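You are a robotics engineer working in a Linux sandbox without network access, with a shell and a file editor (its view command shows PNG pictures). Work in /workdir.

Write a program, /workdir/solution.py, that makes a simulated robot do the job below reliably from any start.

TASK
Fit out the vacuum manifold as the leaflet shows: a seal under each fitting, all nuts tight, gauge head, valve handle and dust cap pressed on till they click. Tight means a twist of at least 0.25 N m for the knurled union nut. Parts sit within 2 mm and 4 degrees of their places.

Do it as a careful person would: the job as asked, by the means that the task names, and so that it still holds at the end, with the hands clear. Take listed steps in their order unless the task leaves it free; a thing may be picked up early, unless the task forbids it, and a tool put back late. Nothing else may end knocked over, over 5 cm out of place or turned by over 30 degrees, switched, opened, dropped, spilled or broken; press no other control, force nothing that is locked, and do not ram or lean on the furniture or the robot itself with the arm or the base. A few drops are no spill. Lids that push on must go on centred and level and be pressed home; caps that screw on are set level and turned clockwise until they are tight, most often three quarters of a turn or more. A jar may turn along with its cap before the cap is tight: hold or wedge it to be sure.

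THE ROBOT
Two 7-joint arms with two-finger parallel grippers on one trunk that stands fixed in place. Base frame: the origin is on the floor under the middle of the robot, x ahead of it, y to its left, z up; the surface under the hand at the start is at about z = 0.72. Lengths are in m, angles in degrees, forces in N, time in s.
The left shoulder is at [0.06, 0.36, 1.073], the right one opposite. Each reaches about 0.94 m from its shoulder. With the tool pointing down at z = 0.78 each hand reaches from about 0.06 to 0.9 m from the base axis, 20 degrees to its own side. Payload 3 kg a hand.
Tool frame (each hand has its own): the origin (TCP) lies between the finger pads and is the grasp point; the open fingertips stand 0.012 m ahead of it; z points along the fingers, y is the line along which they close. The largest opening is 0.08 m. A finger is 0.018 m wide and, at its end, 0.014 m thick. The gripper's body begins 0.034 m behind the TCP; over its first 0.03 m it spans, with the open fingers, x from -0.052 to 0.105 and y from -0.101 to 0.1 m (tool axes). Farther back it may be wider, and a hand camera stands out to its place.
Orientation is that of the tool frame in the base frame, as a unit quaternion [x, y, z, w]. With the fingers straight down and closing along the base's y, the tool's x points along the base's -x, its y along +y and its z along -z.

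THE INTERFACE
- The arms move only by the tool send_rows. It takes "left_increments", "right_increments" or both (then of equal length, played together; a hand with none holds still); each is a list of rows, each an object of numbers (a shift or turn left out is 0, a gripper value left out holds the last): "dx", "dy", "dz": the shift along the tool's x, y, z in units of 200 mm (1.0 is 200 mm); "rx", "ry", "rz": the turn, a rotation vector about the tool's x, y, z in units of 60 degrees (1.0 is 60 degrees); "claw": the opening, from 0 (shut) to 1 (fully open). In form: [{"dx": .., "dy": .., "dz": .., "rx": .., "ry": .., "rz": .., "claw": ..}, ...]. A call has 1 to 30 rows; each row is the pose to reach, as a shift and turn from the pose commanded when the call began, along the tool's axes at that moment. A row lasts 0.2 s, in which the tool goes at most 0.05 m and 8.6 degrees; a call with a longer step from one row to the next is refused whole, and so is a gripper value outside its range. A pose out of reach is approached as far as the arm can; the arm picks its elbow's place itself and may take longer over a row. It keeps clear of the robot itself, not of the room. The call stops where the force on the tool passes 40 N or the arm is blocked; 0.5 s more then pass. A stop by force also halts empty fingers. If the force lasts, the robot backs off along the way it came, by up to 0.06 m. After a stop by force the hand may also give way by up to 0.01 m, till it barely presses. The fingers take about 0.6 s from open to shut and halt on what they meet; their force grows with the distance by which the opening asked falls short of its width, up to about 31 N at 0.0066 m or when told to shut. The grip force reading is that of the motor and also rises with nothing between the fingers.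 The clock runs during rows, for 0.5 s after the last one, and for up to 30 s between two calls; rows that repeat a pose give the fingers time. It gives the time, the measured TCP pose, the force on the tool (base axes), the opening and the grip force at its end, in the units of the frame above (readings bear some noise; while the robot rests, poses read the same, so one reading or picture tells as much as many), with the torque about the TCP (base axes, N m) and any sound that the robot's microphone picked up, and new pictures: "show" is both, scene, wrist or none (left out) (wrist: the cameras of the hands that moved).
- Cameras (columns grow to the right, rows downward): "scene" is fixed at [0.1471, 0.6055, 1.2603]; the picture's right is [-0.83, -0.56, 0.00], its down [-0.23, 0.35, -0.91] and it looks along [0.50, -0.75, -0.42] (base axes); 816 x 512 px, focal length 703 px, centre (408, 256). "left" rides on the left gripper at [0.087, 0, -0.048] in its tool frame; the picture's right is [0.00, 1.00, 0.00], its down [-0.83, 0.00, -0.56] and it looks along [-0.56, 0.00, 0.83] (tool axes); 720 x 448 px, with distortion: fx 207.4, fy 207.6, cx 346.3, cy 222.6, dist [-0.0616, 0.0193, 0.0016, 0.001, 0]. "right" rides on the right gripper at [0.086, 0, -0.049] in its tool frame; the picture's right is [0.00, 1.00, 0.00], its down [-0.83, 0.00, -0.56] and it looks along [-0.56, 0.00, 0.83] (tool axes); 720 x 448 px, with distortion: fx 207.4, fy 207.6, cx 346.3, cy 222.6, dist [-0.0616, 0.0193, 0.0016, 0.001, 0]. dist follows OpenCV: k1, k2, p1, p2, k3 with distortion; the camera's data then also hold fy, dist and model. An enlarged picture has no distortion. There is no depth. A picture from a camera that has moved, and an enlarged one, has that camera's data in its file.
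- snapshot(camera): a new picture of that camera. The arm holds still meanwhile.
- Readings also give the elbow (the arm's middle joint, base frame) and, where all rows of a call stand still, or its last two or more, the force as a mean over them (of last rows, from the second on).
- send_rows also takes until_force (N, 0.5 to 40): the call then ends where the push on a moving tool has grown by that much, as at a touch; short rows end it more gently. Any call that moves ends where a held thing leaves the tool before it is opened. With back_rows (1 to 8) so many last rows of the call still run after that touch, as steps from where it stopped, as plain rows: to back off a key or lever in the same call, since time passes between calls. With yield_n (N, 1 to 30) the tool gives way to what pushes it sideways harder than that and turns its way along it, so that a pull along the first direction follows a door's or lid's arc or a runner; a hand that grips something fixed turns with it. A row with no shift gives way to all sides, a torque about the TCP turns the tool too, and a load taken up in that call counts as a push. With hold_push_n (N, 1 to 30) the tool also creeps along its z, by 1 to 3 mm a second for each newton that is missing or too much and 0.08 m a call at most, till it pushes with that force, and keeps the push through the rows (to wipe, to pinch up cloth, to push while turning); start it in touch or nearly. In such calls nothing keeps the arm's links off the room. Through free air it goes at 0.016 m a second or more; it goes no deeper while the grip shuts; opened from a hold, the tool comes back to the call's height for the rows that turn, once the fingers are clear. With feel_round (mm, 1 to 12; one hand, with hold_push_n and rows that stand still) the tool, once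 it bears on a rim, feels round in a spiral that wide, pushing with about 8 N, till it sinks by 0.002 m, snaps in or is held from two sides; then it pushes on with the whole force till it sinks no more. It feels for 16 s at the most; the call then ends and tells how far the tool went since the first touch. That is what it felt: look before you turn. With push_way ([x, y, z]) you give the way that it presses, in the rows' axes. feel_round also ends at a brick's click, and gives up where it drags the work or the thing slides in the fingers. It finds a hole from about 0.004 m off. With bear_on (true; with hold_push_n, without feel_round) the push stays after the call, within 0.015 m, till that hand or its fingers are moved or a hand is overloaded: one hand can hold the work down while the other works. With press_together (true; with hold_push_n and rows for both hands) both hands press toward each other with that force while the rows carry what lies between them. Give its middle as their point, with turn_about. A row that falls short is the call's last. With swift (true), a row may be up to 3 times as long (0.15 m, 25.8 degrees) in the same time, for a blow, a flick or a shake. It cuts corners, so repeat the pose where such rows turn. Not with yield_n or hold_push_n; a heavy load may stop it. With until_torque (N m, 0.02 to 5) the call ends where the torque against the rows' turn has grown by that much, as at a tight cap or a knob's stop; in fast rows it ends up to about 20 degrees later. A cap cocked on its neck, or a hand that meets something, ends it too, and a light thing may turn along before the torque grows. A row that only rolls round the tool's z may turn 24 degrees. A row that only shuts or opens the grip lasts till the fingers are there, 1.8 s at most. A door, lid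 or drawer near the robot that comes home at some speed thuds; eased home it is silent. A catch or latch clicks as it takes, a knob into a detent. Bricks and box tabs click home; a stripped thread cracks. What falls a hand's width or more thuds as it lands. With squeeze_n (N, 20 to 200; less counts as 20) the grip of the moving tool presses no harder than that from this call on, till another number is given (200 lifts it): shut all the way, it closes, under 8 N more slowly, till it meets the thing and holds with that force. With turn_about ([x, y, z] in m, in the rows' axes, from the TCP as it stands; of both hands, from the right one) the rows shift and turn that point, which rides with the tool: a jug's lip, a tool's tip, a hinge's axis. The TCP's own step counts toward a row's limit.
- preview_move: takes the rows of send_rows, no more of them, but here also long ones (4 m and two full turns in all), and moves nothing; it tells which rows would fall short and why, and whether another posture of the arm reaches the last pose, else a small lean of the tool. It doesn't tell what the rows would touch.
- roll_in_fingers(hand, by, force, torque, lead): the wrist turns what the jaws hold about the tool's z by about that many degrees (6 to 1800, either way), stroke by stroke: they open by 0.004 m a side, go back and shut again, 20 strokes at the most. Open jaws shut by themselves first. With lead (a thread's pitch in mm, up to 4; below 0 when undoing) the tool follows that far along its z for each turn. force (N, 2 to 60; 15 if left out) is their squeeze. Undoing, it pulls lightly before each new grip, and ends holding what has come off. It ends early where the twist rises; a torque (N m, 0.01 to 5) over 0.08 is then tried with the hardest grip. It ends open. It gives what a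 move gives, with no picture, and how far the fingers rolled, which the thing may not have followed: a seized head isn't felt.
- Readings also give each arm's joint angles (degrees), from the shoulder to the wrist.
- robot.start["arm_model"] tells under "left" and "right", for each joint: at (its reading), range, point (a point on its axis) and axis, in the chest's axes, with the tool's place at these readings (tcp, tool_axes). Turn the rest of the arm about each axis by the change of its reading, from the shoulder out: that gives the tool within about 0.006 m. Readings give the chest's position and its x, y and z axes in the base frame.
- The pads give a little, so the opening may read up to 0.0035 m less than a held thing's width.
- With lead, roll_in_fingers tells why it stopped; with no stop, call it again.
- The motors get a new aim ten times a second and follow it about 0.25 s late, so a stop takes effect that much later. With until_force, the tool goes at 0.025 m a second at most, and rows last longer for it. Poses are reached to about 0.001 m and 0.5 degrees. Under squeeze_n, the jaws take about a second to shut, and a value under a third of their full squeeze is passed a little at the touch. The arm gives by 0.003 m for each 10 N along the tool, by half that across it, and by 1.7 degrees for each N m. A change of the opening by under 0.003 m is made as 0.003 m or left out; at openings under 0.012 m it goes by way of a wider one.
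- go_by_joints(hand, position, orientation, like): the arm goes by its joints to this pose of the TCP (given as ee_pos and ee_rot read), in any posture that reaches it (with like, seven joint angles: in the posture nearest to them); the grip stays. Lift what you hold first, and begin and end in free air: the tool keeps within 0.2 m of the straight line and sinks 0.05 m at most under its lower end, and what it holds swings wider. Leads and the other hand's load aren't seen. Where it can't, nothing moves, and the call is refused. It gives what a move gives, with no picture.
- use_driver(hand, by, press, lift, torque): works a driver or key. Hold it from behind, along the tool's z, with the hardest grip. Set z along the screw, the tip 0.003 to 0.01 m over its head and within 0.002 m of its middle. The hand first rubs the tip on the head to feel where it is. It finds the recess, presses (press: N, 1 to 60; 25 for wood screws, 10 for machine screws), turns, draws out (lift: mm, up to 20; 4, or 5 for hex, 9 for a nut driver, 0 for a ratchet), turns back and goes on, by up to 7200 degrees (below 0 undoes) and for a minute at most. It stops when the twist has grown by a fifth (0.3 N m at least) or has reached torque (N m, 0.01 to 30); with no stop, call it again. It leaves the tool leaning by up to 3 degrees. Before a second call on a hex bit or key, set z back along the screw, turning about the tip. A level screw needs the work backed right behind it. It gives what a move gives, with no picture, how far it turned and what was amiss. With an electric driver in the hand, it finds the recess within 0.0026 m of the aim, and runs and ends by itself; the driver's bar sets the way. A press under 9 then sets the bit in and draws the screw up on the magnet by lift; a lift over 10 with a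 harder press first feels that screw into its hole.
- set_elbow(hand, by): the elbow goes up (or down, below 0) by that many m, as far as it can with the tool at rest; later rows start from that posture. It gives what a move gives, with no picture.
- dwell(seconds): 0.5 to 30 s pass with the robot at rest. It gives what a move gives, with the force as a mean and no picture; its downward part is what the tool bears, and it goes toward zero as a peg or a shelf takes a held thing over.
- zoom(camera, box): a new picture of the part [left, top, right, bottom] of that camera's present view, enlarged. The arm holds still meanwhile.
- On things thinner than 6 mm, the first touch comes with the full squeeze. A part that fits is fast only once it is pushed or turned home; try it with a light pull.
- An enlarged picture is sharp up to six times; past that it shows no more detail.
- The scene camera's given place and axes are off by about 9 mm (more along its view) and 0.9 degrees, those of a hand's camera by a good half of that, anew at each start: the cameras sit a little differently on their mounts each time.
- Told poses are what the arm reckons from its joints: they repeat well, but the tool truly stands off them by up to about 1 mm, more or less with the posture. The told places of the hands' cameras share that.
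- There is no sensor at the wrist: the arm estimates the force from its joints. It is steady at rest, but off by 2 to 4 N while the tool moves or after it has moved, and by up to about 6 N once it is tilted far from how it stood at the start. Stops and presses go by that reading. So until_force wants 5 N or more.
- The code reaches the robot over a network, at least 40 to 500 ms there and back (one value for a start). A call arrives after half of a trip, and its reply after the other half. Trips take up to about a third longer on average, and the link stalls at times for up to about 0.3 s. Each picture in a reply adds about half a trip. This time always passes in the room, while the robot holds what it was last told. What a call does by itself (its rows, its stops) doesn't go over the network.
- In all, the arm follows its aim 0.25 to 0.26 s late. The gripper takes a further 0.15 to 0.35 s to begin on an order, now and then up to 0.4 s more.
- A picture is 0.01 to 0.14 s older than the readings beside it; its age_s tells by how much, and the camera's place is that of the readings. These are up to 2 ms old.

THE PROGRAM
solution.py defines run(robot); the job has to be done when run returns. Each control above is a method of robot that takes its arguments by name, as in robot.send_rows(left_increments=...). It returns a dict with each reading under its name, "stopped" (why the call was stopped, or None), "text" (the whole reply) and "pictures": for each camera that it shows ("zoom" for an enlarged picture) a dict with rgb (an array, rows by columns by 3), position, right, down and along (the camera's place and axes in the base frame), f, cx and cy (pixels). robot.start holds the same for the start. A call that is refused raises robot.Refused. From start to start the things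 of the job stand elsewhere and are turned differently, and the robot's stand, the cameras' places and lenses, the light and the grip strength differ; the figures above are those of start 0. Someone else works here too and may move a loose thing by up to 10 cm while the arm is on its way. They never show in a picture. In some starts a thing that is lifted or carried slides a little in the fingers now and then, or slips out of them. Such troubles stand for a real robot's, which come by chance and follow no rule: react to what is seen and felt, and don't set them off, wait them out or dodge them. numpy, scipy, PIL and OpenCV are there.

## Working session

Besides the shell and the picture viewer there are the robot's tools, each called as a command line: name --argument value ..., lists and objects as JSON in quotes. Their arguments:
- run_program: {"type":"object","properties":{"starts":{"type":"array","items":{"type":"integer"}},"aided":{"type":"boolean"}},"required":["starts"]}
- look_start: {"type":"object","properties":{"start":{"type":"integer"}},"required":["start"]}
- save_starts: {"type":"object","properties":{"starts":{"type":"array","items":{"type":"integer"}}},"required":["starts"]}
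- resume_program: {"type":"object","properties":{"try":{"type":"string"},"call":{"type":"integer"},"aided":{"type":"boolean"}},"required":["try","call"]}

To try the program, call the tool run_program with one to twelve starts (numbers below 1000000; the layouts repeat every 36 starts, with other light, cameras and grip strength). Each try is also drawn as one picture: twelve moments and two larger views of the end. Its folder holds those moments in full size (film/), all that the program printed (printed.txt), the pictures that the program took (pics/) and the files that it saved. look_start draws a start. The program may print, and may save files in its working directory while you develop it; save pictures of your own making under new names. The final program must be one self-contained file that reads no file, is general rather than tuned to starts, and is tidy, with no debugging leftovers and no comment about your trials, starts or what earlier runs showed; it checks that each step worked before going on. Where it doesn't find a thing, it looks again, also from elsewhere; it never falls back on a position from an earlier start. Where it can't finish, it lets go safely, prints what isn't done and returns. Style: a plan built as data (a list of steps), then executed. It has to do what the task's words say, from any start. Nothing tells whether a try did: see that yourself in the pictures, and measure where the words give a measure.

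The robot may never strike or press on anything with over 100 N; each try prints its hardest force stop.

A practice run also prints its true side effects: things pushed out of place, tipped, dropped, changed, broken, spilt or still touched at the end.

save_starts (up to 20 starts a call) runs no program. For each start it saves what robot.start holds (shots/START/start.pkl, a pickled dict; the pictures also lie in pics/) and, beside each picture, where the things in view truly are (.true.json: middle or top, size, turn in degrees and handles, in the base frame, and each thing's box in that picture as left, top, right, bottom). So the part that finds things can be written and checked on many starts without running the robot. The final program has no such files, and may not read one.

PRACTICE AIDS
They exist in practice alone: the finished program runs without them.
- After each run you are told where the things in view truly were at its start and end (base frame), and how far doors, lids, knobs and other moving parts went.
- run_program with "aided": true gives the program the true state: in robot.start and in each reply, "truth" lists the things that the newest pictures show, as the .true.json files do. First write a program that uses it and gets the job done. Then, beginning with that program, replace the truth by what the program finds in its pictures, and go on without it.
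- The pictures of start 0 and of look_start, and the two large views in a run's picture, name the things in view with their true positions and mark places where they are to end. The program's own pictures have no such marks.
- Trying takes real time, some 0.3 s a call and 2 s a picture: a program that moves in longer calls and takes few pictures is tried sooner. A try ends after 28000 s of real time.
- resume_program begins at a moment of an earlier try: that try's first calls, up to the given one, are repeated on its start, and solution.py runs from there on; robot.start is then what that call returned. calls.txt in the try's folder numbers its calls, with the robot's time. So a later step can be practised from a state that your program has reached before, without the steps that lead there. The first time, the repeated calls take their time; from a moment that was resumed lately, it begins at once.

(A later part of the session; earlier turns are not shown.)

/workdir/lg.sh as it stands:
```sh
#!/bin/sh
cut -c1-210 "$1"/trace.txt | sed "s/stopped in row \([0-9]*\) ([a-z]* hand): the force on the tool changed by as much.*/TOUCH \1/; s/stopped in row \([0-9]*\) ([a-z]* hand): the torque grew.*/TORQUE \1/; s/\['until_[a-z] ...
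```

```bash
cd /workdir; f() { ./lg.sh runs/$1 | grep -v "recheck #[0-9]* \[\]" | awk -v a=$2 -v b=$3 '$1>=a && $1<=b' | cut -c1-${4:-200}; }; echo 26; f 021_start26 560 598 260; echo 28; f 021_start28 960 1047 260;  echo 19; f 021_start19 915 925 220; f 021_start19 955 990 220;  f 021_start19 1040 1085 220
```

```text
26
 565.8 recheck #71 ['0.38/1.0'] 
 568.0 recheck #72 ['0.39/1.0'] 
 579.9 carry gauge head [596.4 -59.9 739. ] ax [0. 1. 0.] l y-91 l36 c2.0 > ASIDE l y0 l-54 c3.7 held [-9.4 -0. 15.8] call 256
 585.7 inspect #73 ['0.56', '0.43', '0.56'] (([597.1, -59.8, 739. ]), 90) err [0.2 0.6 0. ] tilt 90
 590.1 send l n1 z 746.1 yaw -91 e [0.1 0.4 -0.2] f [-1.6 0.1 1.7] tz 0.19 w 36.8 
 595.4 send l n20 z 839.2 yaw 0 e [59.7 13.3 54.9] f [0.9 0.7 -1.4] tz -0.06 w 36.8 
 595.4 Trying to stand gauge head: the left arm falls short.
 596.5 send l n8 z 838.9 yaw -30 e [55.7 1.9 54.2] f [0.9 0.7 -1.6] tz -0.04 w 36.8 
 596.5 Trying to stand gauge head: the left arm falls short.
28
 960.0 send r n16 z 735.5 yaw 50 e [-0.3 0.4 5.2] f [-1.6 -1.3 -0.1] tz 0.12 w 19.3 TOUCH 16
 961.1 send r n1 z 735.5 yaw 50 e [0. 0. 0.] f [-1.6 -1.2 -0.6] tz 0.11 w 30.4 
 962.0 STEP stand dust cap call 420
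 965.9 recheck #115 ['0.40/1.0'] 
 968.1 recheck #116 ['0.39/1.0', '0.39/1.0'] 
 968.1 carry dust cap [441.4 42.7 730.3] ax [-0.6 -0.8 -0. ] r y50 l0 c0.2 > ASIDE r y70 l0 c21.1 held [-1. -0. 6.] call 426
 974.9 inspect #117 ['0.67', '0.37', '0.76'] (([442.7, 41.1, 730.3]), 90) err [0.2 1.5 0.3] tilt 89
 979.6 send r n1 z 736.2 yaw 50 e [-0.4 0.6 -0.1] f [-0.2 0. -0.7] tz 0.08 w 19.1 
 988.0 send r n16 z 734.1 yaw 70 e [-0.1 0.9 3.8] f [1. 1.6 1.1] tz -0.02 w 19.1 TOUCH 16
 989.5 send r n1 z 734.1 yaw 70 e [0. 0. 0.] f [0.8 1.9 0.8] tz -0.02 w 30.1 
 990.4 STEP stand dust cap call 437
 994.9 recheck #118 ['0.40/1.0', '0.34/1.0'] 
 997.1 recheck #119 ['0.36/1.0'] 
 997.1 preview: right hand would fall short: row 4, 5 (row 4: joint 1, 2 at its end (1 is at the shoulder); short by 0.017 m and 12.0 degrees; another posture of the arm reaches the last pose)
 997.1 preview: right hand would fall short: row 4, 5 (row 4: joint 1, 2 at its end (1 is at the shoulder); short by 0.016 m and 13.0 degrees; another posture of the arm reaches the last pose)
 997.1 preview: right hand would fall short: row 4, 5 (row 4: joint 1, 2 at its end (1 is at the shoulder); short by 0.018 m and 13.0 degrees; another posture of the arm reaches the last pose)
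 997.1 preview: right hand would fall short: row 4, 5 (row 4: joint 1, 2 at its end (1 is at the shoulder); short by 0.016 m and 13.0 degrees; another posture of the arm reaches the last pose)
 997.1 preview: right hand would fall short: row 5, 6 (row 5: joint 1, 2 at its end (1 is at the shoulder); short by 0.035 m and 35.0 degrees; another posture of the arm reaches the last pose)
 997.1 preview: right hand would fall short: row 4, 5 (row 4: joint 1, 2 at its end (1 is at the shoulder); short by 0.017 m and 11.0 degrees; another posture of the arm reaches the last pose)
 997.1 preview: right hand would fall short: row 4, 5 (row 4: joint 1, 2 at its end (1 is at the shoulder); short by 0.017 m and 13.0 degrees; another posture of the arm reaches the last pose)
 997.1 preview: right hand would fall short: row 4, 5 (row 4: joint 1, 2 at its end (1 is at the shoulder); short by 0.017 m and 13.0 degrees; another posture of the arm reaches the last pose)
 997.1 preview: right hand would fall short: row 4, 5 (row 4: joint 1, 2 at its end (1 is at the shoulder); short by 0.015 m and 12.0 degrees; another posture of the arm reaches the last pose)
 997.1 preview: right hand would fall short: row 4, 5 (row 4: joint 1, 2 at its end (1 is at the shoulder); short by 0.016 m and 11.0 degrees; another posture of the arm reaches the last pose)
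 997.1 preview: right hand would fall short: row 4, 5 (row 4: joint 1, 2 at its end (1 is at the shoulder); short by 0.017 m and 11.0 degrees; another posture of the arm reaches the last pose)
 997.1 preview: right hand would fall short: row 4, 5 (row 4: joint 1, 2 at its end (1 is at the shoulder); short by 0.008 m and 5.0 degrees; another posture of the arm reaches the last pose)
 997.1 preview: right hand would fall short: row 4, 5 (row 4: joint 1, 2 at its end (1 is at the shoulder); short by 0.017 m and 12.0 degrees; another posture of the arm reaches the last pose)
 997.1 preview: right hand would fall short: row 4, 5 (row 4: joint 1, 2 at its end (1 is at the shoulder); short by 0.017 m and 12.0 degrees; another posture of the arm reaches the last pose)
 997.1 preview: right hand would fall short: row 4, 5 (row 4: joint 1, 2 at its end (1 is at the shoulder); short by 0.016 m and 13.0 degrees; another posture of the arm reaches the last pose)
 997.1 preview: right hand would fall short: row 4, 5 (row 4: joint 1, 2 at its end (1 is at the shoulder); short by 0.017 m and 14.0 degrees; another posture of the arm reaches the last pose)
 997.1 preview: right hand would fall short: row 4, 5 (row 4: joint 1, 2 at its end (1 is at the shoulder); short by 0.018 m and 13.0 degrees; another posture of the arm reaches the last pose)
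 997.1 preview: right hand would fall short: row 4, 5 (row 4: joint 1, 2 at its end (1 is at the shoulder); short by 0.016 m and 13.0 degrees; another posture of the arm reaches the last pose)
 997.1 preview: right hand would fall short: row 4, 5 (row 4: joint 1, 2 at its end (1 is at the shoulder); short by 0.017 m and 13.0 degrees; another posture of the arm reaches the last pose)
 997.1 preview: right hand would fall short: row 4, 5 (row 4: joint 1, 2 at its end (1 is at the shoulder); short by 0.017 m and 12.0 degrees; another posture of the arm reaches the last pose)
 997.1 preview: right hand would fall short: row 4, 5 (row 4: joint 1, 2 at its end (1 is at the shoulder); short by 0.016 m and 12.0 degrees; another posture of the arm reaches the last pose)
 997.1 preview: right hand would fall short: row 4, 5 (row 4: joint 1, 2 at its end (1 is at the shoulder); short by 0.015 m and 12.0 degrees; another posture of the arm reaches the last pose)
 997.1 preview: right hand would fall short: row 4, 5 (row 4: joint 1, 2 at its end (1 is at the shoulder); short by 0.016 m and 11.0 degrees; another posture of the arm reaches the last pose)
 997.1 preview: right hand would fall short: row 4, 5 (row 4: joint 1, 2 at its end (1 is at the shoulder); short by 0.008 m and 5.0 degrees; another posture of the arm reaches the last pose)
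 997.1 preview: right hand would fall short: row 4, 5 (row 4: joint 1, 2 at its end (1 is at the shoulder); short by 0.015 m and 14.0 degrees; another posture of the arm reaches the last pose)
 997.1 preview: right hand would fall short: row 5, 6 (row 5: joint 1, 2 at its end (1 is at the shoulder); short by 0.035 m and 35.0 degrees; another posture of the arm reaches the last pose)
 997.1 preview: right hand would fall short: row 4, 5 (row 4: joint 1, 2 at its end (1 is at the shoulder); short by 0.018 m and 13.0 degrees; another posture of the arm reaches the last pose)
 997.1 preview: right hand would fall short: row 4, 5 (row 4: joint 1, 2 at its end (1 is at the shoulder); short by 0.017 m and 12.0 degrees; another posture of the arm reaches the last pose)
 997.1 preview: right hand would fall short: row 4, 5 (row 4: joint 1, 2 at its end (1 is at the shoulder); short by 0.018 m and 12.0 degrees; another posture of the arm reaches the last pose)
 997.1 preview: right hand would fall short: row 4, 5 (row 4: joint 1, 2 at its end (1 is at the shoulder); short by 0.016 m and 13.0 degrees; another posture of the arm reaches the last pose)
 997.1 preview: right hand would fall short: row 4, 5 (row 4: joint 1, 2 at its end (1 is at the shoulder); short by 0.018 m and 12.0 degrees; another posture of the arm reaches the last pose)
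 997.1 preview: right hand would fall short: row 4, 5 (row 4: joint 1, 2 at its end (1 is at the shoulder); short by 0.016 m and 14.0 degrees; another posture of the arm reaches the last pose)
 997.1 preview: right hand would fall short: row 4, 5 (row 4: joint 1, 2 at its end (1 is at the shoulder); short by 0.016 m and 11.0 degrees; another posture of the arm reaches the last pose)
 997.1 preview: right hand would fall short: row 4, 5 (row 4: joint 1, 2 at its end (1 is at the shoulder); short by 0.016 m and 11.0 degrees; another posture of the arm reaches the last pose)
 997.1 preview: right hand would fall short: row 4, 5 (row 4: joint 1, 2 at its end (1 is at the shoulder); short by 0.016 m and 11.0 degrees; another posture of the arm reaches the last pose)
 997.1 preview: right hand would fall short: row 4, 5 (row 4: joint 1, 2 at its end (1 is at the shoulder); short by 0.006 m and 5.0 degrees; another posture of the arm reaches the last pose)
 997.1 carry dust cap [433.4 44.4 730.3] ax [-0.3 -0.9 -0. ] NONE call 478
1017.9 send r n20 z 1047.6 yaw 0 e [-2. -0.3 -2.4] f [0. 1. -1.1] tz 0.04 w 80.0 
1021.9 recheck #120 ['0.29/1.0', '0.40/1.0', '0.39/1.0'] 
1028.9 carry seal [425.6 101.5 720. ] ax [0. 0. 1.] r y50 l0 c0.1 > ASIDE r y60 l0 c1.6 held [0. 0. 9.] call 483
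1035.1 inspect #121 ['0.70', '0.72'] (([424.6, 101.7, 720. ]), 0) err [0.6 1.7 0. ] tilt 0
1041.5 send r n1 z 735.3 yaw 50 e [-0.3 -0.3 0.3] f [-0.1 -0.8 -1.8] tz 0.29 w 28.3 
1044.9 send r n6 z 831.7 yaw 60 e [-18.5 -12. 71.7] f [-0.1 1. -0.5] tz -0.03 w 28.3 
1044.9 Trying to stand dust cap: the right arm falls short.
19
 920.3 send r n1 z 747.7 yaw 0 e [0.2 0.4 0.1] f [-1. 0.6 1.8] tz 0.05 w 37.1 
 922.9 send r n3 z 819.0 yaw -0 e [0.1 0.1 -0.1] f [1.2 1.4 1.5] tz -0.22 w 27.3 stopped in row 3 (right hand): the held thing left the tool; the commanded 
 922.9 Trying to drop gauge head: the right arm was stopped on its way.
 924.1 Trying to drop gauge head: the gauge head slipped out of the right hand.
 959.2 send r n16 z 734.7 yaw -0 e [0.3 1.1 5.7] f [-0.7 1.3 1.4] tz -0.01 w 44.1 TOUCH 16
 960.4 send r n1 z 734.7 yaw -0 e [0. 0. 0.] f [-0.8 1.1 1.2] tz 0.00 w 55.1 
 961.2 STEP stand gauge head call 383
 967.9 carry gauge head [611.4 -534.8 739. ] ax [0.6 0.8 0. ] r y54 l-44 c1.8 > ASIDE r y0 l40 c3.7 held [2.6 0. 5.5] call 389
 975.9 inspect #134 ['0.39', '0.26', '0.66'] (([611.7, -534.7, 737.7]), 91) err [-1. -0.6 -1.5] tilt 90
 980.5 send r n1 z 740.0 yaw 54 e [-0. -0.3 0.4] f [0.9 1.2 0.4] tz 0.05 w 37.1 
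 986.5 send r n16 z 808.9 yaw 1 e [-1. -2.5 33.8] f [0.7 1.1 0.7] tz 0.07 w 37.1 stopped in row 16 (right hand): the arm was blocked; the commanded pose is 
 986.5 Trying to stand gauge head: the right arm was stopped on its way.
1048.4 send r n16 z 733.2 yaw -0 e [-0.2 0.5 4. ] f [-0.9 3. 1.3] tz 0.13 w 19.4 TOUCH 16
1049.7 send r n1 z 733.1 yaw -0 e [-0.3 0.4 -0.1] f [-1.4 2.5 0.8] tz 0.08 w 30.2 
1050.5 STEP stand dust cap call 437
1055.9 carry dust cap [465. -435. 730.3] ax [-1. -0. 0.] r y0 l28 c1.1 > ASIDE r y0 l-52 c7.6 held [-0.9 -0. 9.5] call 443
1062.6 send r n9 z 775.4 yaw -0 e [1. -1.3 8. ] f [-1. 0.6 1. ] tz 0.07 w 30.7 stopped in row 9 (right hand): the arm was blocked (forearm on something ou 
1062.6 Trying to stand dust cap: the right arm was stopped on its way.
1063.7 STEP stand dust cap call 445
1067.5 carry dust cap [465. -435. 730.3] ax [-1. -0. 0.] r y0 l28 c1.1 > ASIDE r y0 l-52 c7.6 held [-0.9 -0. 9.5] call 450
1073.2 inspect #146 ['0.40', '0.27', '0.75'] (([465.1, -434.3, 728.1]), 88) err [0.1 -0.3 -1.6] tilt 88
1078.0 send r n1 z 736.8 yaw 0 e [-0.2 0.3 0.5] f [-0.2 0.6 2.4] tz 0.12 w 19.7 
1083.2 send r n14 z 797.7 yaw -1 e [0.2 -0.7 34.6] f [-0.1 0.9 0.3] tz 0.09 w 0.0 stopped in row 13 (right hand): the held thing left the tool; the commanded 
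1083.2 Trying to stand dust cap: the dust cap slipped out of the right hand.
1084.5 send r n1 z 797.6 yaw -1 e [-0.2 0.2 -0.1] f [0. 2.5 0.6] tz 0.31 w 9.9 
1084.5 STEP stand dust cap call 460
```

```bash
cd /workdir && ls && wc -l src/*.py && cat mk.sh && cat src/a_head.py src/e_arm.py
```

```text
__pycache__
cal0.pkl
dev
e1.py
ed.py
grid.py
lg.sh
mk.sh
mounts.pkl
pic.py
pics
runs
sheet.py
shots
solution.py
src
src_018
src_019
src_old
st.py
start0
t1.py
t10.py
t11.py
t12.py
t13.py
t14.py
t15.py
t16.py
t17.py
t18.py
t19.py
t2.py
t20.py
t21.py
t22.py
t23.py
t24.py
t25.py
t3.py
t4.py
t5.py
t6.py
t7.py
t8.py
t9.py
tab.py
truth.py
v
vis.py
   74 src/a_head.py
  162 src/b_shape.py
  220 src/c_view.py
  295 src/d_bench.py
  276 src/e_arm.py
  160 src/f_choice.py
  505 src/g_job.py
 1692 total
#!/bin/sh
cd /workdir; cat src/*.py > solution.py; for f in "$@"; do cat dev/$f.py >> solution.py; done; python3 -m py_compile solution.py
"""Fit out the vacuum manifold: four seals, four fittings, four union nuts and three push-on tops.

Every part is a turned shape, so it is found by laying its outline on the edges in the hand cameras' pictures.
Grasps and paths are checked against a height map of the bench. The job itself is the list that plan() returns.
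"""
import copy
import functools
import itertools
from collections import Counter
from dataclasses import dataclass, field, replace

import cv2
import numpy as np
from scipy.ndimage import maximum_filter1d
from scipy.optimize import least_squares
from scipy.spatial import ConvexHull, Delaunay, cKDTree
from scipy.spatial.transform import Rotation

MM = 0.001
AHEAD, LEFT, UP = np.eye(3)
TABLE = 0.72


class Trouble(Exception):
    """Something did not go as planned; the step is taken up again from what can be seen."""


class Lost(Trouble):
    """A part is no longer where it was known to be."""

    def __init__(self, text, near):
        super().__init__(text)
        self.near = np.array([*near[:2], TABLE])


def unit(v):
    v = np.asarray(v, float)
    return v / np.linalg.norm(v, axis=-1, keepdims=True)


def spin(vector):
    """The rotation matrix of a rotation vector given in degrees."""
    return Rotation.from_rotvec(vector, degrees=True).as_matrix()


def angle_between(a, b):
    return float(np.degrees(np.arctan2(np.linalg.norm(np.cross(a, b)), np.dot(a, b))))


def across(axis):
    """Two unit vectors square to the axis and to each other."""
    u = unit(np.cross(axis, LEFT if abs(axis[1]) < 0.8 else AHEAD))
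    return u, np.cross(axis, u)


def bearing(degrees):
    """The level unit vector at that angle from straight ahead."""
    a = np.radians(degrees)
    return np.stack([np.cos(a), np.sin(a), np.zeros_like(a)], axis=-1)


def apart(a, b):
    """The distance between points as seen from above."""
    return np.linalg.norm((np.asarray(a) - np.asarray(b))[..., :2], axis=-1)


def lattice(*ways):
    """All shifts made of steps along some directions; each way is (direction, reach, step)."""
    shifts = np.zeros((1, 3))
    for direction, reach, step in ways:
        count = int(round(reach / step))
        shifts = (shifts[:, None] + np.arange(-count, count + 1)[:, None] * step * np.asarray(direction, float)).reshape(-1, 3)
    return shifts



# ---------------------------------------------------------------- the arms

# Boxes round the hand in its own frame, in mm: x from and to, y from and to, z from and to.
PALM = [(-21, 21, -103, 103, -44, -34), (-27, 27, -103, 103, -75, -44)]
BODY = [(-32, 32, -103, 103, -105, -75), (-53, -25, -22, 22, -84, -44), (90, 103, -16, 16, -56, -49), (77, 110, -16, 16, -83, -56),
        (55, 80, -8, 8, -90, -66), (30, 55, -8, 8, -100, -78), (-43, 43, -43, 43, -250, -107), (-40, 40, -88, -43, -146, -110),
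        (-12, 12, 43, 100, -126, -115)]
WRIST = lattice((AHEAD, 0.048, 0.012), (LEFT, 0.108, 0.012)) - 0.052 * UP
FLANGE_BACK, WRIST_ASIDE, STRETCH = 0.207, 0.088, 0.7194
FULL_OPENING = 0.08
HEADROOM = 15 * MM
FINEST_PIXEL = 0.22 * MM


def fingers(opening):
    half = opening / MM / 2
    return [(-9, 9, half, half + 14.5, -6, 12), (-9, 9, -half - 14.5, -half, -6, 12),
            (-10.5, 10.5, half, half + 27, -34, -6), (-10.5, 10.5, -half - 27, -half, -34, -6)]


@functools.lru_cache(maxsize=64)
def hull(opening):
    """Points on those faces of the hand that can look down."""
    faces = []
    for boxes, step in ((fingers(opening), 3), (PALM + BODY, 7)):
        for box in boxes:
            xs, ys, zs = (np.linspace(low, high, int((high - low) / step) + 2) for low, high in zip(box[::2], box[1::2]))
            faces += [np.stack(np.meshgrid(*face), axis=-1).reshape(-1, 3) for face in ((xs, ys, zs[-1:]), (xs[[0, -1]], ys, zs))]
    return np.vstack(faces) * MM


@dataclass
class Pose:
    """A pose of the tool with a level closing line. With no yaw the camera looks ahead; a lean brings the camera down."""
    point: np.ndarray
    yaw: float = 0.0
    lean: float = 0.0

    def axes(self):
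        ahead, cos, sin = bearing(self.yaw), np.cos(np.radians(self.lean)), np.sin(np.radians(self.lean))
        return np.column_stack([-cos * ahead - sin * UP, [-ahead[1], ahead[0], 0], sin * ahead - cos * UP])

    def shifted(self, shift):
        return Pose(self.point + shift, self.yaw, self.lean)

    def raised(self, height):
        return self.shifted(height * UP)

    def line_to(self, goal, step, turn):
        """The poses after this one on the way to the goal, at most a step and a turn apart."""
        count = max(np.linalg.norm(goal.point - self.point) / step, np.hypot(goal.yaw - self.yaw, goal.lean - self.lean) / turn)
        return [Pose(self.point + t * (goal.point - self.point), self.yaw + t * (goal.yaw - self.yaw),
                     self.lean + t * (goal.lean - self.lean)) for t in np.linspace(0, 1, int(count) + 2)[1:]]


class Arm:
    """One arm with its gripper and camera. It keeps the pose that it aims at, its readings, and what it holds."""

    def __init__(self, robot, side):
        self.robot, self.side, self.sign = robot, side, 1 if side == "left" else -1
        self.shoulder = np.array(robot.start["chest position"]) + [0.06, 0.36 * self.sign, 0]
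        self.home = Pose(np.array([0.36, 0.48 * self.sign, TABLE + 0.33]))
        self.camera, self.lens = Camera(), robot.start["pictures"][side]
        self.load = self.held = None  # the part in the fingers, and its fit in the tool's frame
        self.shut = self.bumped = self.clicked = False
        self.pose = Pose(np.zeros(3))
        self.note(robot.start)
        self.take_stand()
        self.eye = (np.array(self.lens["position"]) - self.point) @ self.axes
        self.eye_axes = self.axes.T @ np.column_stack([self.lens[k] for k in ("right", "down", "along")])

    def note(self, reply):
        self.point = np.array(reply[f"{self.side}_ee_pos"])
        self.axes = Rotation.from_quat(reply[f"{self.side}_ee_rot"]).as_matrix()
        self.force, self.torque = np.array(reply[f"{self.side}_force"]), np.array(reply[f"{self.side}_torque"])
        self.opening = reply[f"{self.side}_opening"]

    def take_stand(self):
        """Reckon the next rows from where the tool is read to be."""
        yaw = np.degrees(np.arctan2(-self.axes[0, 1], self.axes[1, 1]))
        lean = np.degrees(np.arctan2(-self.axes[2, 0], -self.axes[2, 2]))
        self.pose = Pose(self.point, self.pose.yaw + (yaw - self.pose.yaw + 180) % 360 - 180, lean)
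        self.origin = self.point, self.axes

    # What the arm can do

    def wrist(self, pose):
        along = pose.axes[:, 2]
        flange = pose.point - FLANGE_BACK * along
        inward = self.shoulder - flange
        return flange + WRIST_ASIDE * unit(inward - (inward @ along) * along)

    def slack(self, pose):
        """How far the arm is from full stretch."""
        return STRETCH - float(np.linalg.norm(self.wrist(pose) - self.shoulder))

    def heading(self, point):
        return float(np.degrees(np.arctan2(*(point - self.shoulder)[1::-1])))

    def twist(self, pose):
        """How far the last joint is from the middle of its range."""
        return abs(pose.yaw - self.heading(self.wrist(pose)) + 45 * self.sign)

    def within_reach(self, pose, slack):
        return pose.shifted(min(0.0, self.slack(pose) - slack) * bearing(self.heading(pose.point)))

    def points(self, pose, opening):
        """Points on the underside of hand and wrist."""
        wrist = self.wrist(pose)
        return np.vstack([pose.point + hull(round(opening, 3)) @ pose.axes.T, wrist + WRIST @ spin(self.heading(wrist) * UP).T])

    def reaches(self, *poses):
        """Whether the robot itself finds a way through the poses."""
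        way = []
        for start, goal in zip((self.pose, *poses), poses):
            way += [self.within_reach(pose, 0.03) for pose in start.line_to(goal, 0.2, 60)[:-1]] + [goal]
        rows = self.rows(way)
        return "every row is in reach" in self.robot.preview_move(**{f"{self.side}_increments": rows})["text"]

    # Moving

    def rows(self, poses, opening=None):
        point, axes = self.origin
        rows, last = [], np.zeros(3)
        for pose in poses:
            turn = Rotation.from_matrix(axes.T @ pose.axes).as_rotvec(degrees=True)
            last = min((turn, turn - 360 * unit(turn + 1e-12)), key=lambda way: np.linalg.norm(way - last))
            row = dict(zip(("dx", "dy", "dz", "rx", "ry", "rz"), map(float, [*(pose.point - point) @ axes / 0.2, *last / 60])))
            rows.append(row if opening is None else {**row, "claw": min(1.0, opening / FULL_OPENING)})
        return rows

    def send(self, poses, opening=None, **options):
        """Play the poses as rows. Tells whether they ran to their end."""
        for first in range(0, len(poses), 30):
            chunk = poses[first:first + 30]
            reply = self.robot.send_rows(**{f"{self.side}_increments": self.rows(chunk, opening)}, **options)
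            self.note(reply)
            self.clicked |= "snap" in str(reply.get("heard"))
            if reply["stopped"]:
                self.pose = min(chunk, key=lambda pose: np.linalg.norm(pose.point - self.point) + np.linalg.norm(pose.axes - self.axes))
                self.take_stand()
            else:
                self.pose, self.origin = chunk[-1], (chunk[-1].point, chunk[-1].axes)
            if self.load and self.opening < 0.4 * self.load.kind.width * MM:
                part, self.load = self.load, None
                raise Lost(f"the {part.kind.name} slipped out of the {self.side} hand", self.point)
            if reply["stopped"]:
                return False
        return True

    def follow(self, poses, opening=None):
        """Go through free air."""
        step, rows = 0.03 if self.load else 0.045, [self.pose]
        for pose in poses:
            rows += rows[-1].line_to(pose, step, 8)
        self.bumped = not self.send(rows[1:], opening)
        if self.bumped:
            raise Trouble(f"the {self.side} arm was stopped on its way")
        if np.linalg.norm(self.point - self.pose.point) > 8 * MM:
            self.take_stand()

    def aim(self, pose, within=0.5 * MM):
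        """Go a short way and make up for what the arm falls short."""
        for _ in range(3):
            if np.linalg.norm(self.point - pose.point) < within and np.linalg.norm(self.axes - pose.axes) < 0.012:
                return
            self.take_stand()
            self.follow([pose])
        if np.linalg.norm(self.point - pose.point) > 3 * MM:
            raise Trouble(f"the {self.side} arm does not get to its place")

    def feel(self, pose, force, step=5 * MM):
        """Go slowly toward a pose. Tells whether the tool touched something."""
        return not self.send(self.pose.line_to(pose, step, 2), until_force=force)

    def travel(self, goal, relief, opening=None):
        """Go up, across and down to the goal, no higher than the relief calls for."""
        width = max(self.opening, opening or 0)
        poses = [self.within_reach(pose, 3 * MM) for pose in (self.pose, *self.pose.line_to(goal, 0.01, 2.6))]
        lifts = []
        for pose in poses:
            points = self.points(pose, width)
            if self.load:
                fit = self.held.carried(pose.point, pose.axes)
                points = np.vstack([points, fit.shape.surface(fit.base, fit.axis)[::7]])
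            lifts.append(max(0.0, HEADROOM - relief.gap(points)))
        poses = [pose.raised(lift) for pose, lift in zip(poses, maximum_filter1d(lifts, 9))]
        if lifts[0] > 0:
            self.follow([poses[0]])
        self.follow([*poses[3:-1:3], poses[-1], poses[-1], goal], opening)

    def grip(self):
        self.shut = True
        self.send([self.pose], 0.0)

    def release(self, opening):
        self.load, self.shut = None, False
        if not self.send([self.pose], opening):
            self.send([self.pose], opening)

    def come_free(self):
        """Let go of what is not being carried, and rise from what the hand has run into."""
        self.take_stand()
        if self.shut and not self.load:
            self.release(self.opening + 10 * MM)
        if self.bumped:
            self.follow([self.within_reach(self.pose.raised(0.06), 3 * MM)])

    # Looking

    def screen(self):
        """Tells which points the fingers and the palm hide, as they stand now."""
        boxes = np.array(fingers(self.opening) + PALM) * MM
        lows, highs, point, axes = boxes[:, None, ::2] - MM, boxes[:, None, 1::2] + MM, self.point, self.axes

        def hides(points, eye):
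            start, run = (eye - point) @ axes, (points - eye) @ axes + 1e-12
            ends = (lows - start) / run, (highs - start) / run
            return np.any(np.minimum(*ends).max(axis=2) < np.minimum(np.maximum(*ends).min(axis=2), 1), axis=0)
        return hides

    def look(self, point, span):
        """An enlarged picture round a point that shows about so much from top to bottom."""
        local = ((point - self.point) @ self.axes - self.eye) @ self.eye_axes
        flat = local[:2] / max(local[2], 0.02)
        middle = flat * (1 + self.lens["dist"][0] * min(flat @ flat, 2)) * self.lens["f"] + [self.lens["cx"], self.lens["cy"]]
        size = np.array(self.lens["rgb"].shape[1::-1])
        half = size / 2 * np.clip(self.lens["f"] * span / np.linalg.norm(local) / size[1], 1 / 6, 0.6)
        middle = np.clip(middle, half, size - half)
        reply = self.robot.zoom(camera=self.side, box=[int(round(edge)) for edge in (*(middle - half), *(middle + half))])
        picture = reply["pictures"]["zoom"]
        return View(picture, self.camera, [self.screen()], min(1.0, np.linalg.norm(local) / picture["f"] / FINEST_PIXEL))


@dataclass
class Wrench:
    """A hand that stands open round a nut, with the run of poses through which it can turn it."""
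    arm: Arm
    run: list
    opening: float

    @property
    def pace(self):
        return 1 if self.run[0].lean else 3

    def take_hold(self):
        back = [pose for pose in self.run if pose.yaw > self.arm.pose.yaw - 3][::-self.pace]
        self.arm.follow(back[:1])
        self.arm.send(back[1:])
        self.arm.follow(self.run[:1])
        self.arm.grip()

    def let_go(self, twist):
        """Open the fingers. Gives how much of the twist was the nut's."""
        self.arm.release(self.opening)
        return twist - self.arm.torque[2]

    def stroke(self):
        """Turn through the run. Tells whether the nut felt firm, and how far the hand turned."""
        self.take_hold()
        stopped = not self.arm.send(self.run[::self.pace], until_torque=0.6)
        return self.let_go(self.arm.torque[2]) > TIGHT or stopped, self.run[0].yaw - self.arm.pose.yaw

    def strain(self):
        """Turn on in small steps. Gives the most twist that the nut took."""
        self.take_hold()
        twists = []
        for pose in self.run[0].line_to(self.run[3], 1, 3.1):
            self.arm.follow([pose])
            twists.append(self.arm.torque[2])
            if twists[-1] - min(twists[0], 0) > 2 * TIGHT:
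                break
        return self.let_go(max(twists))
```

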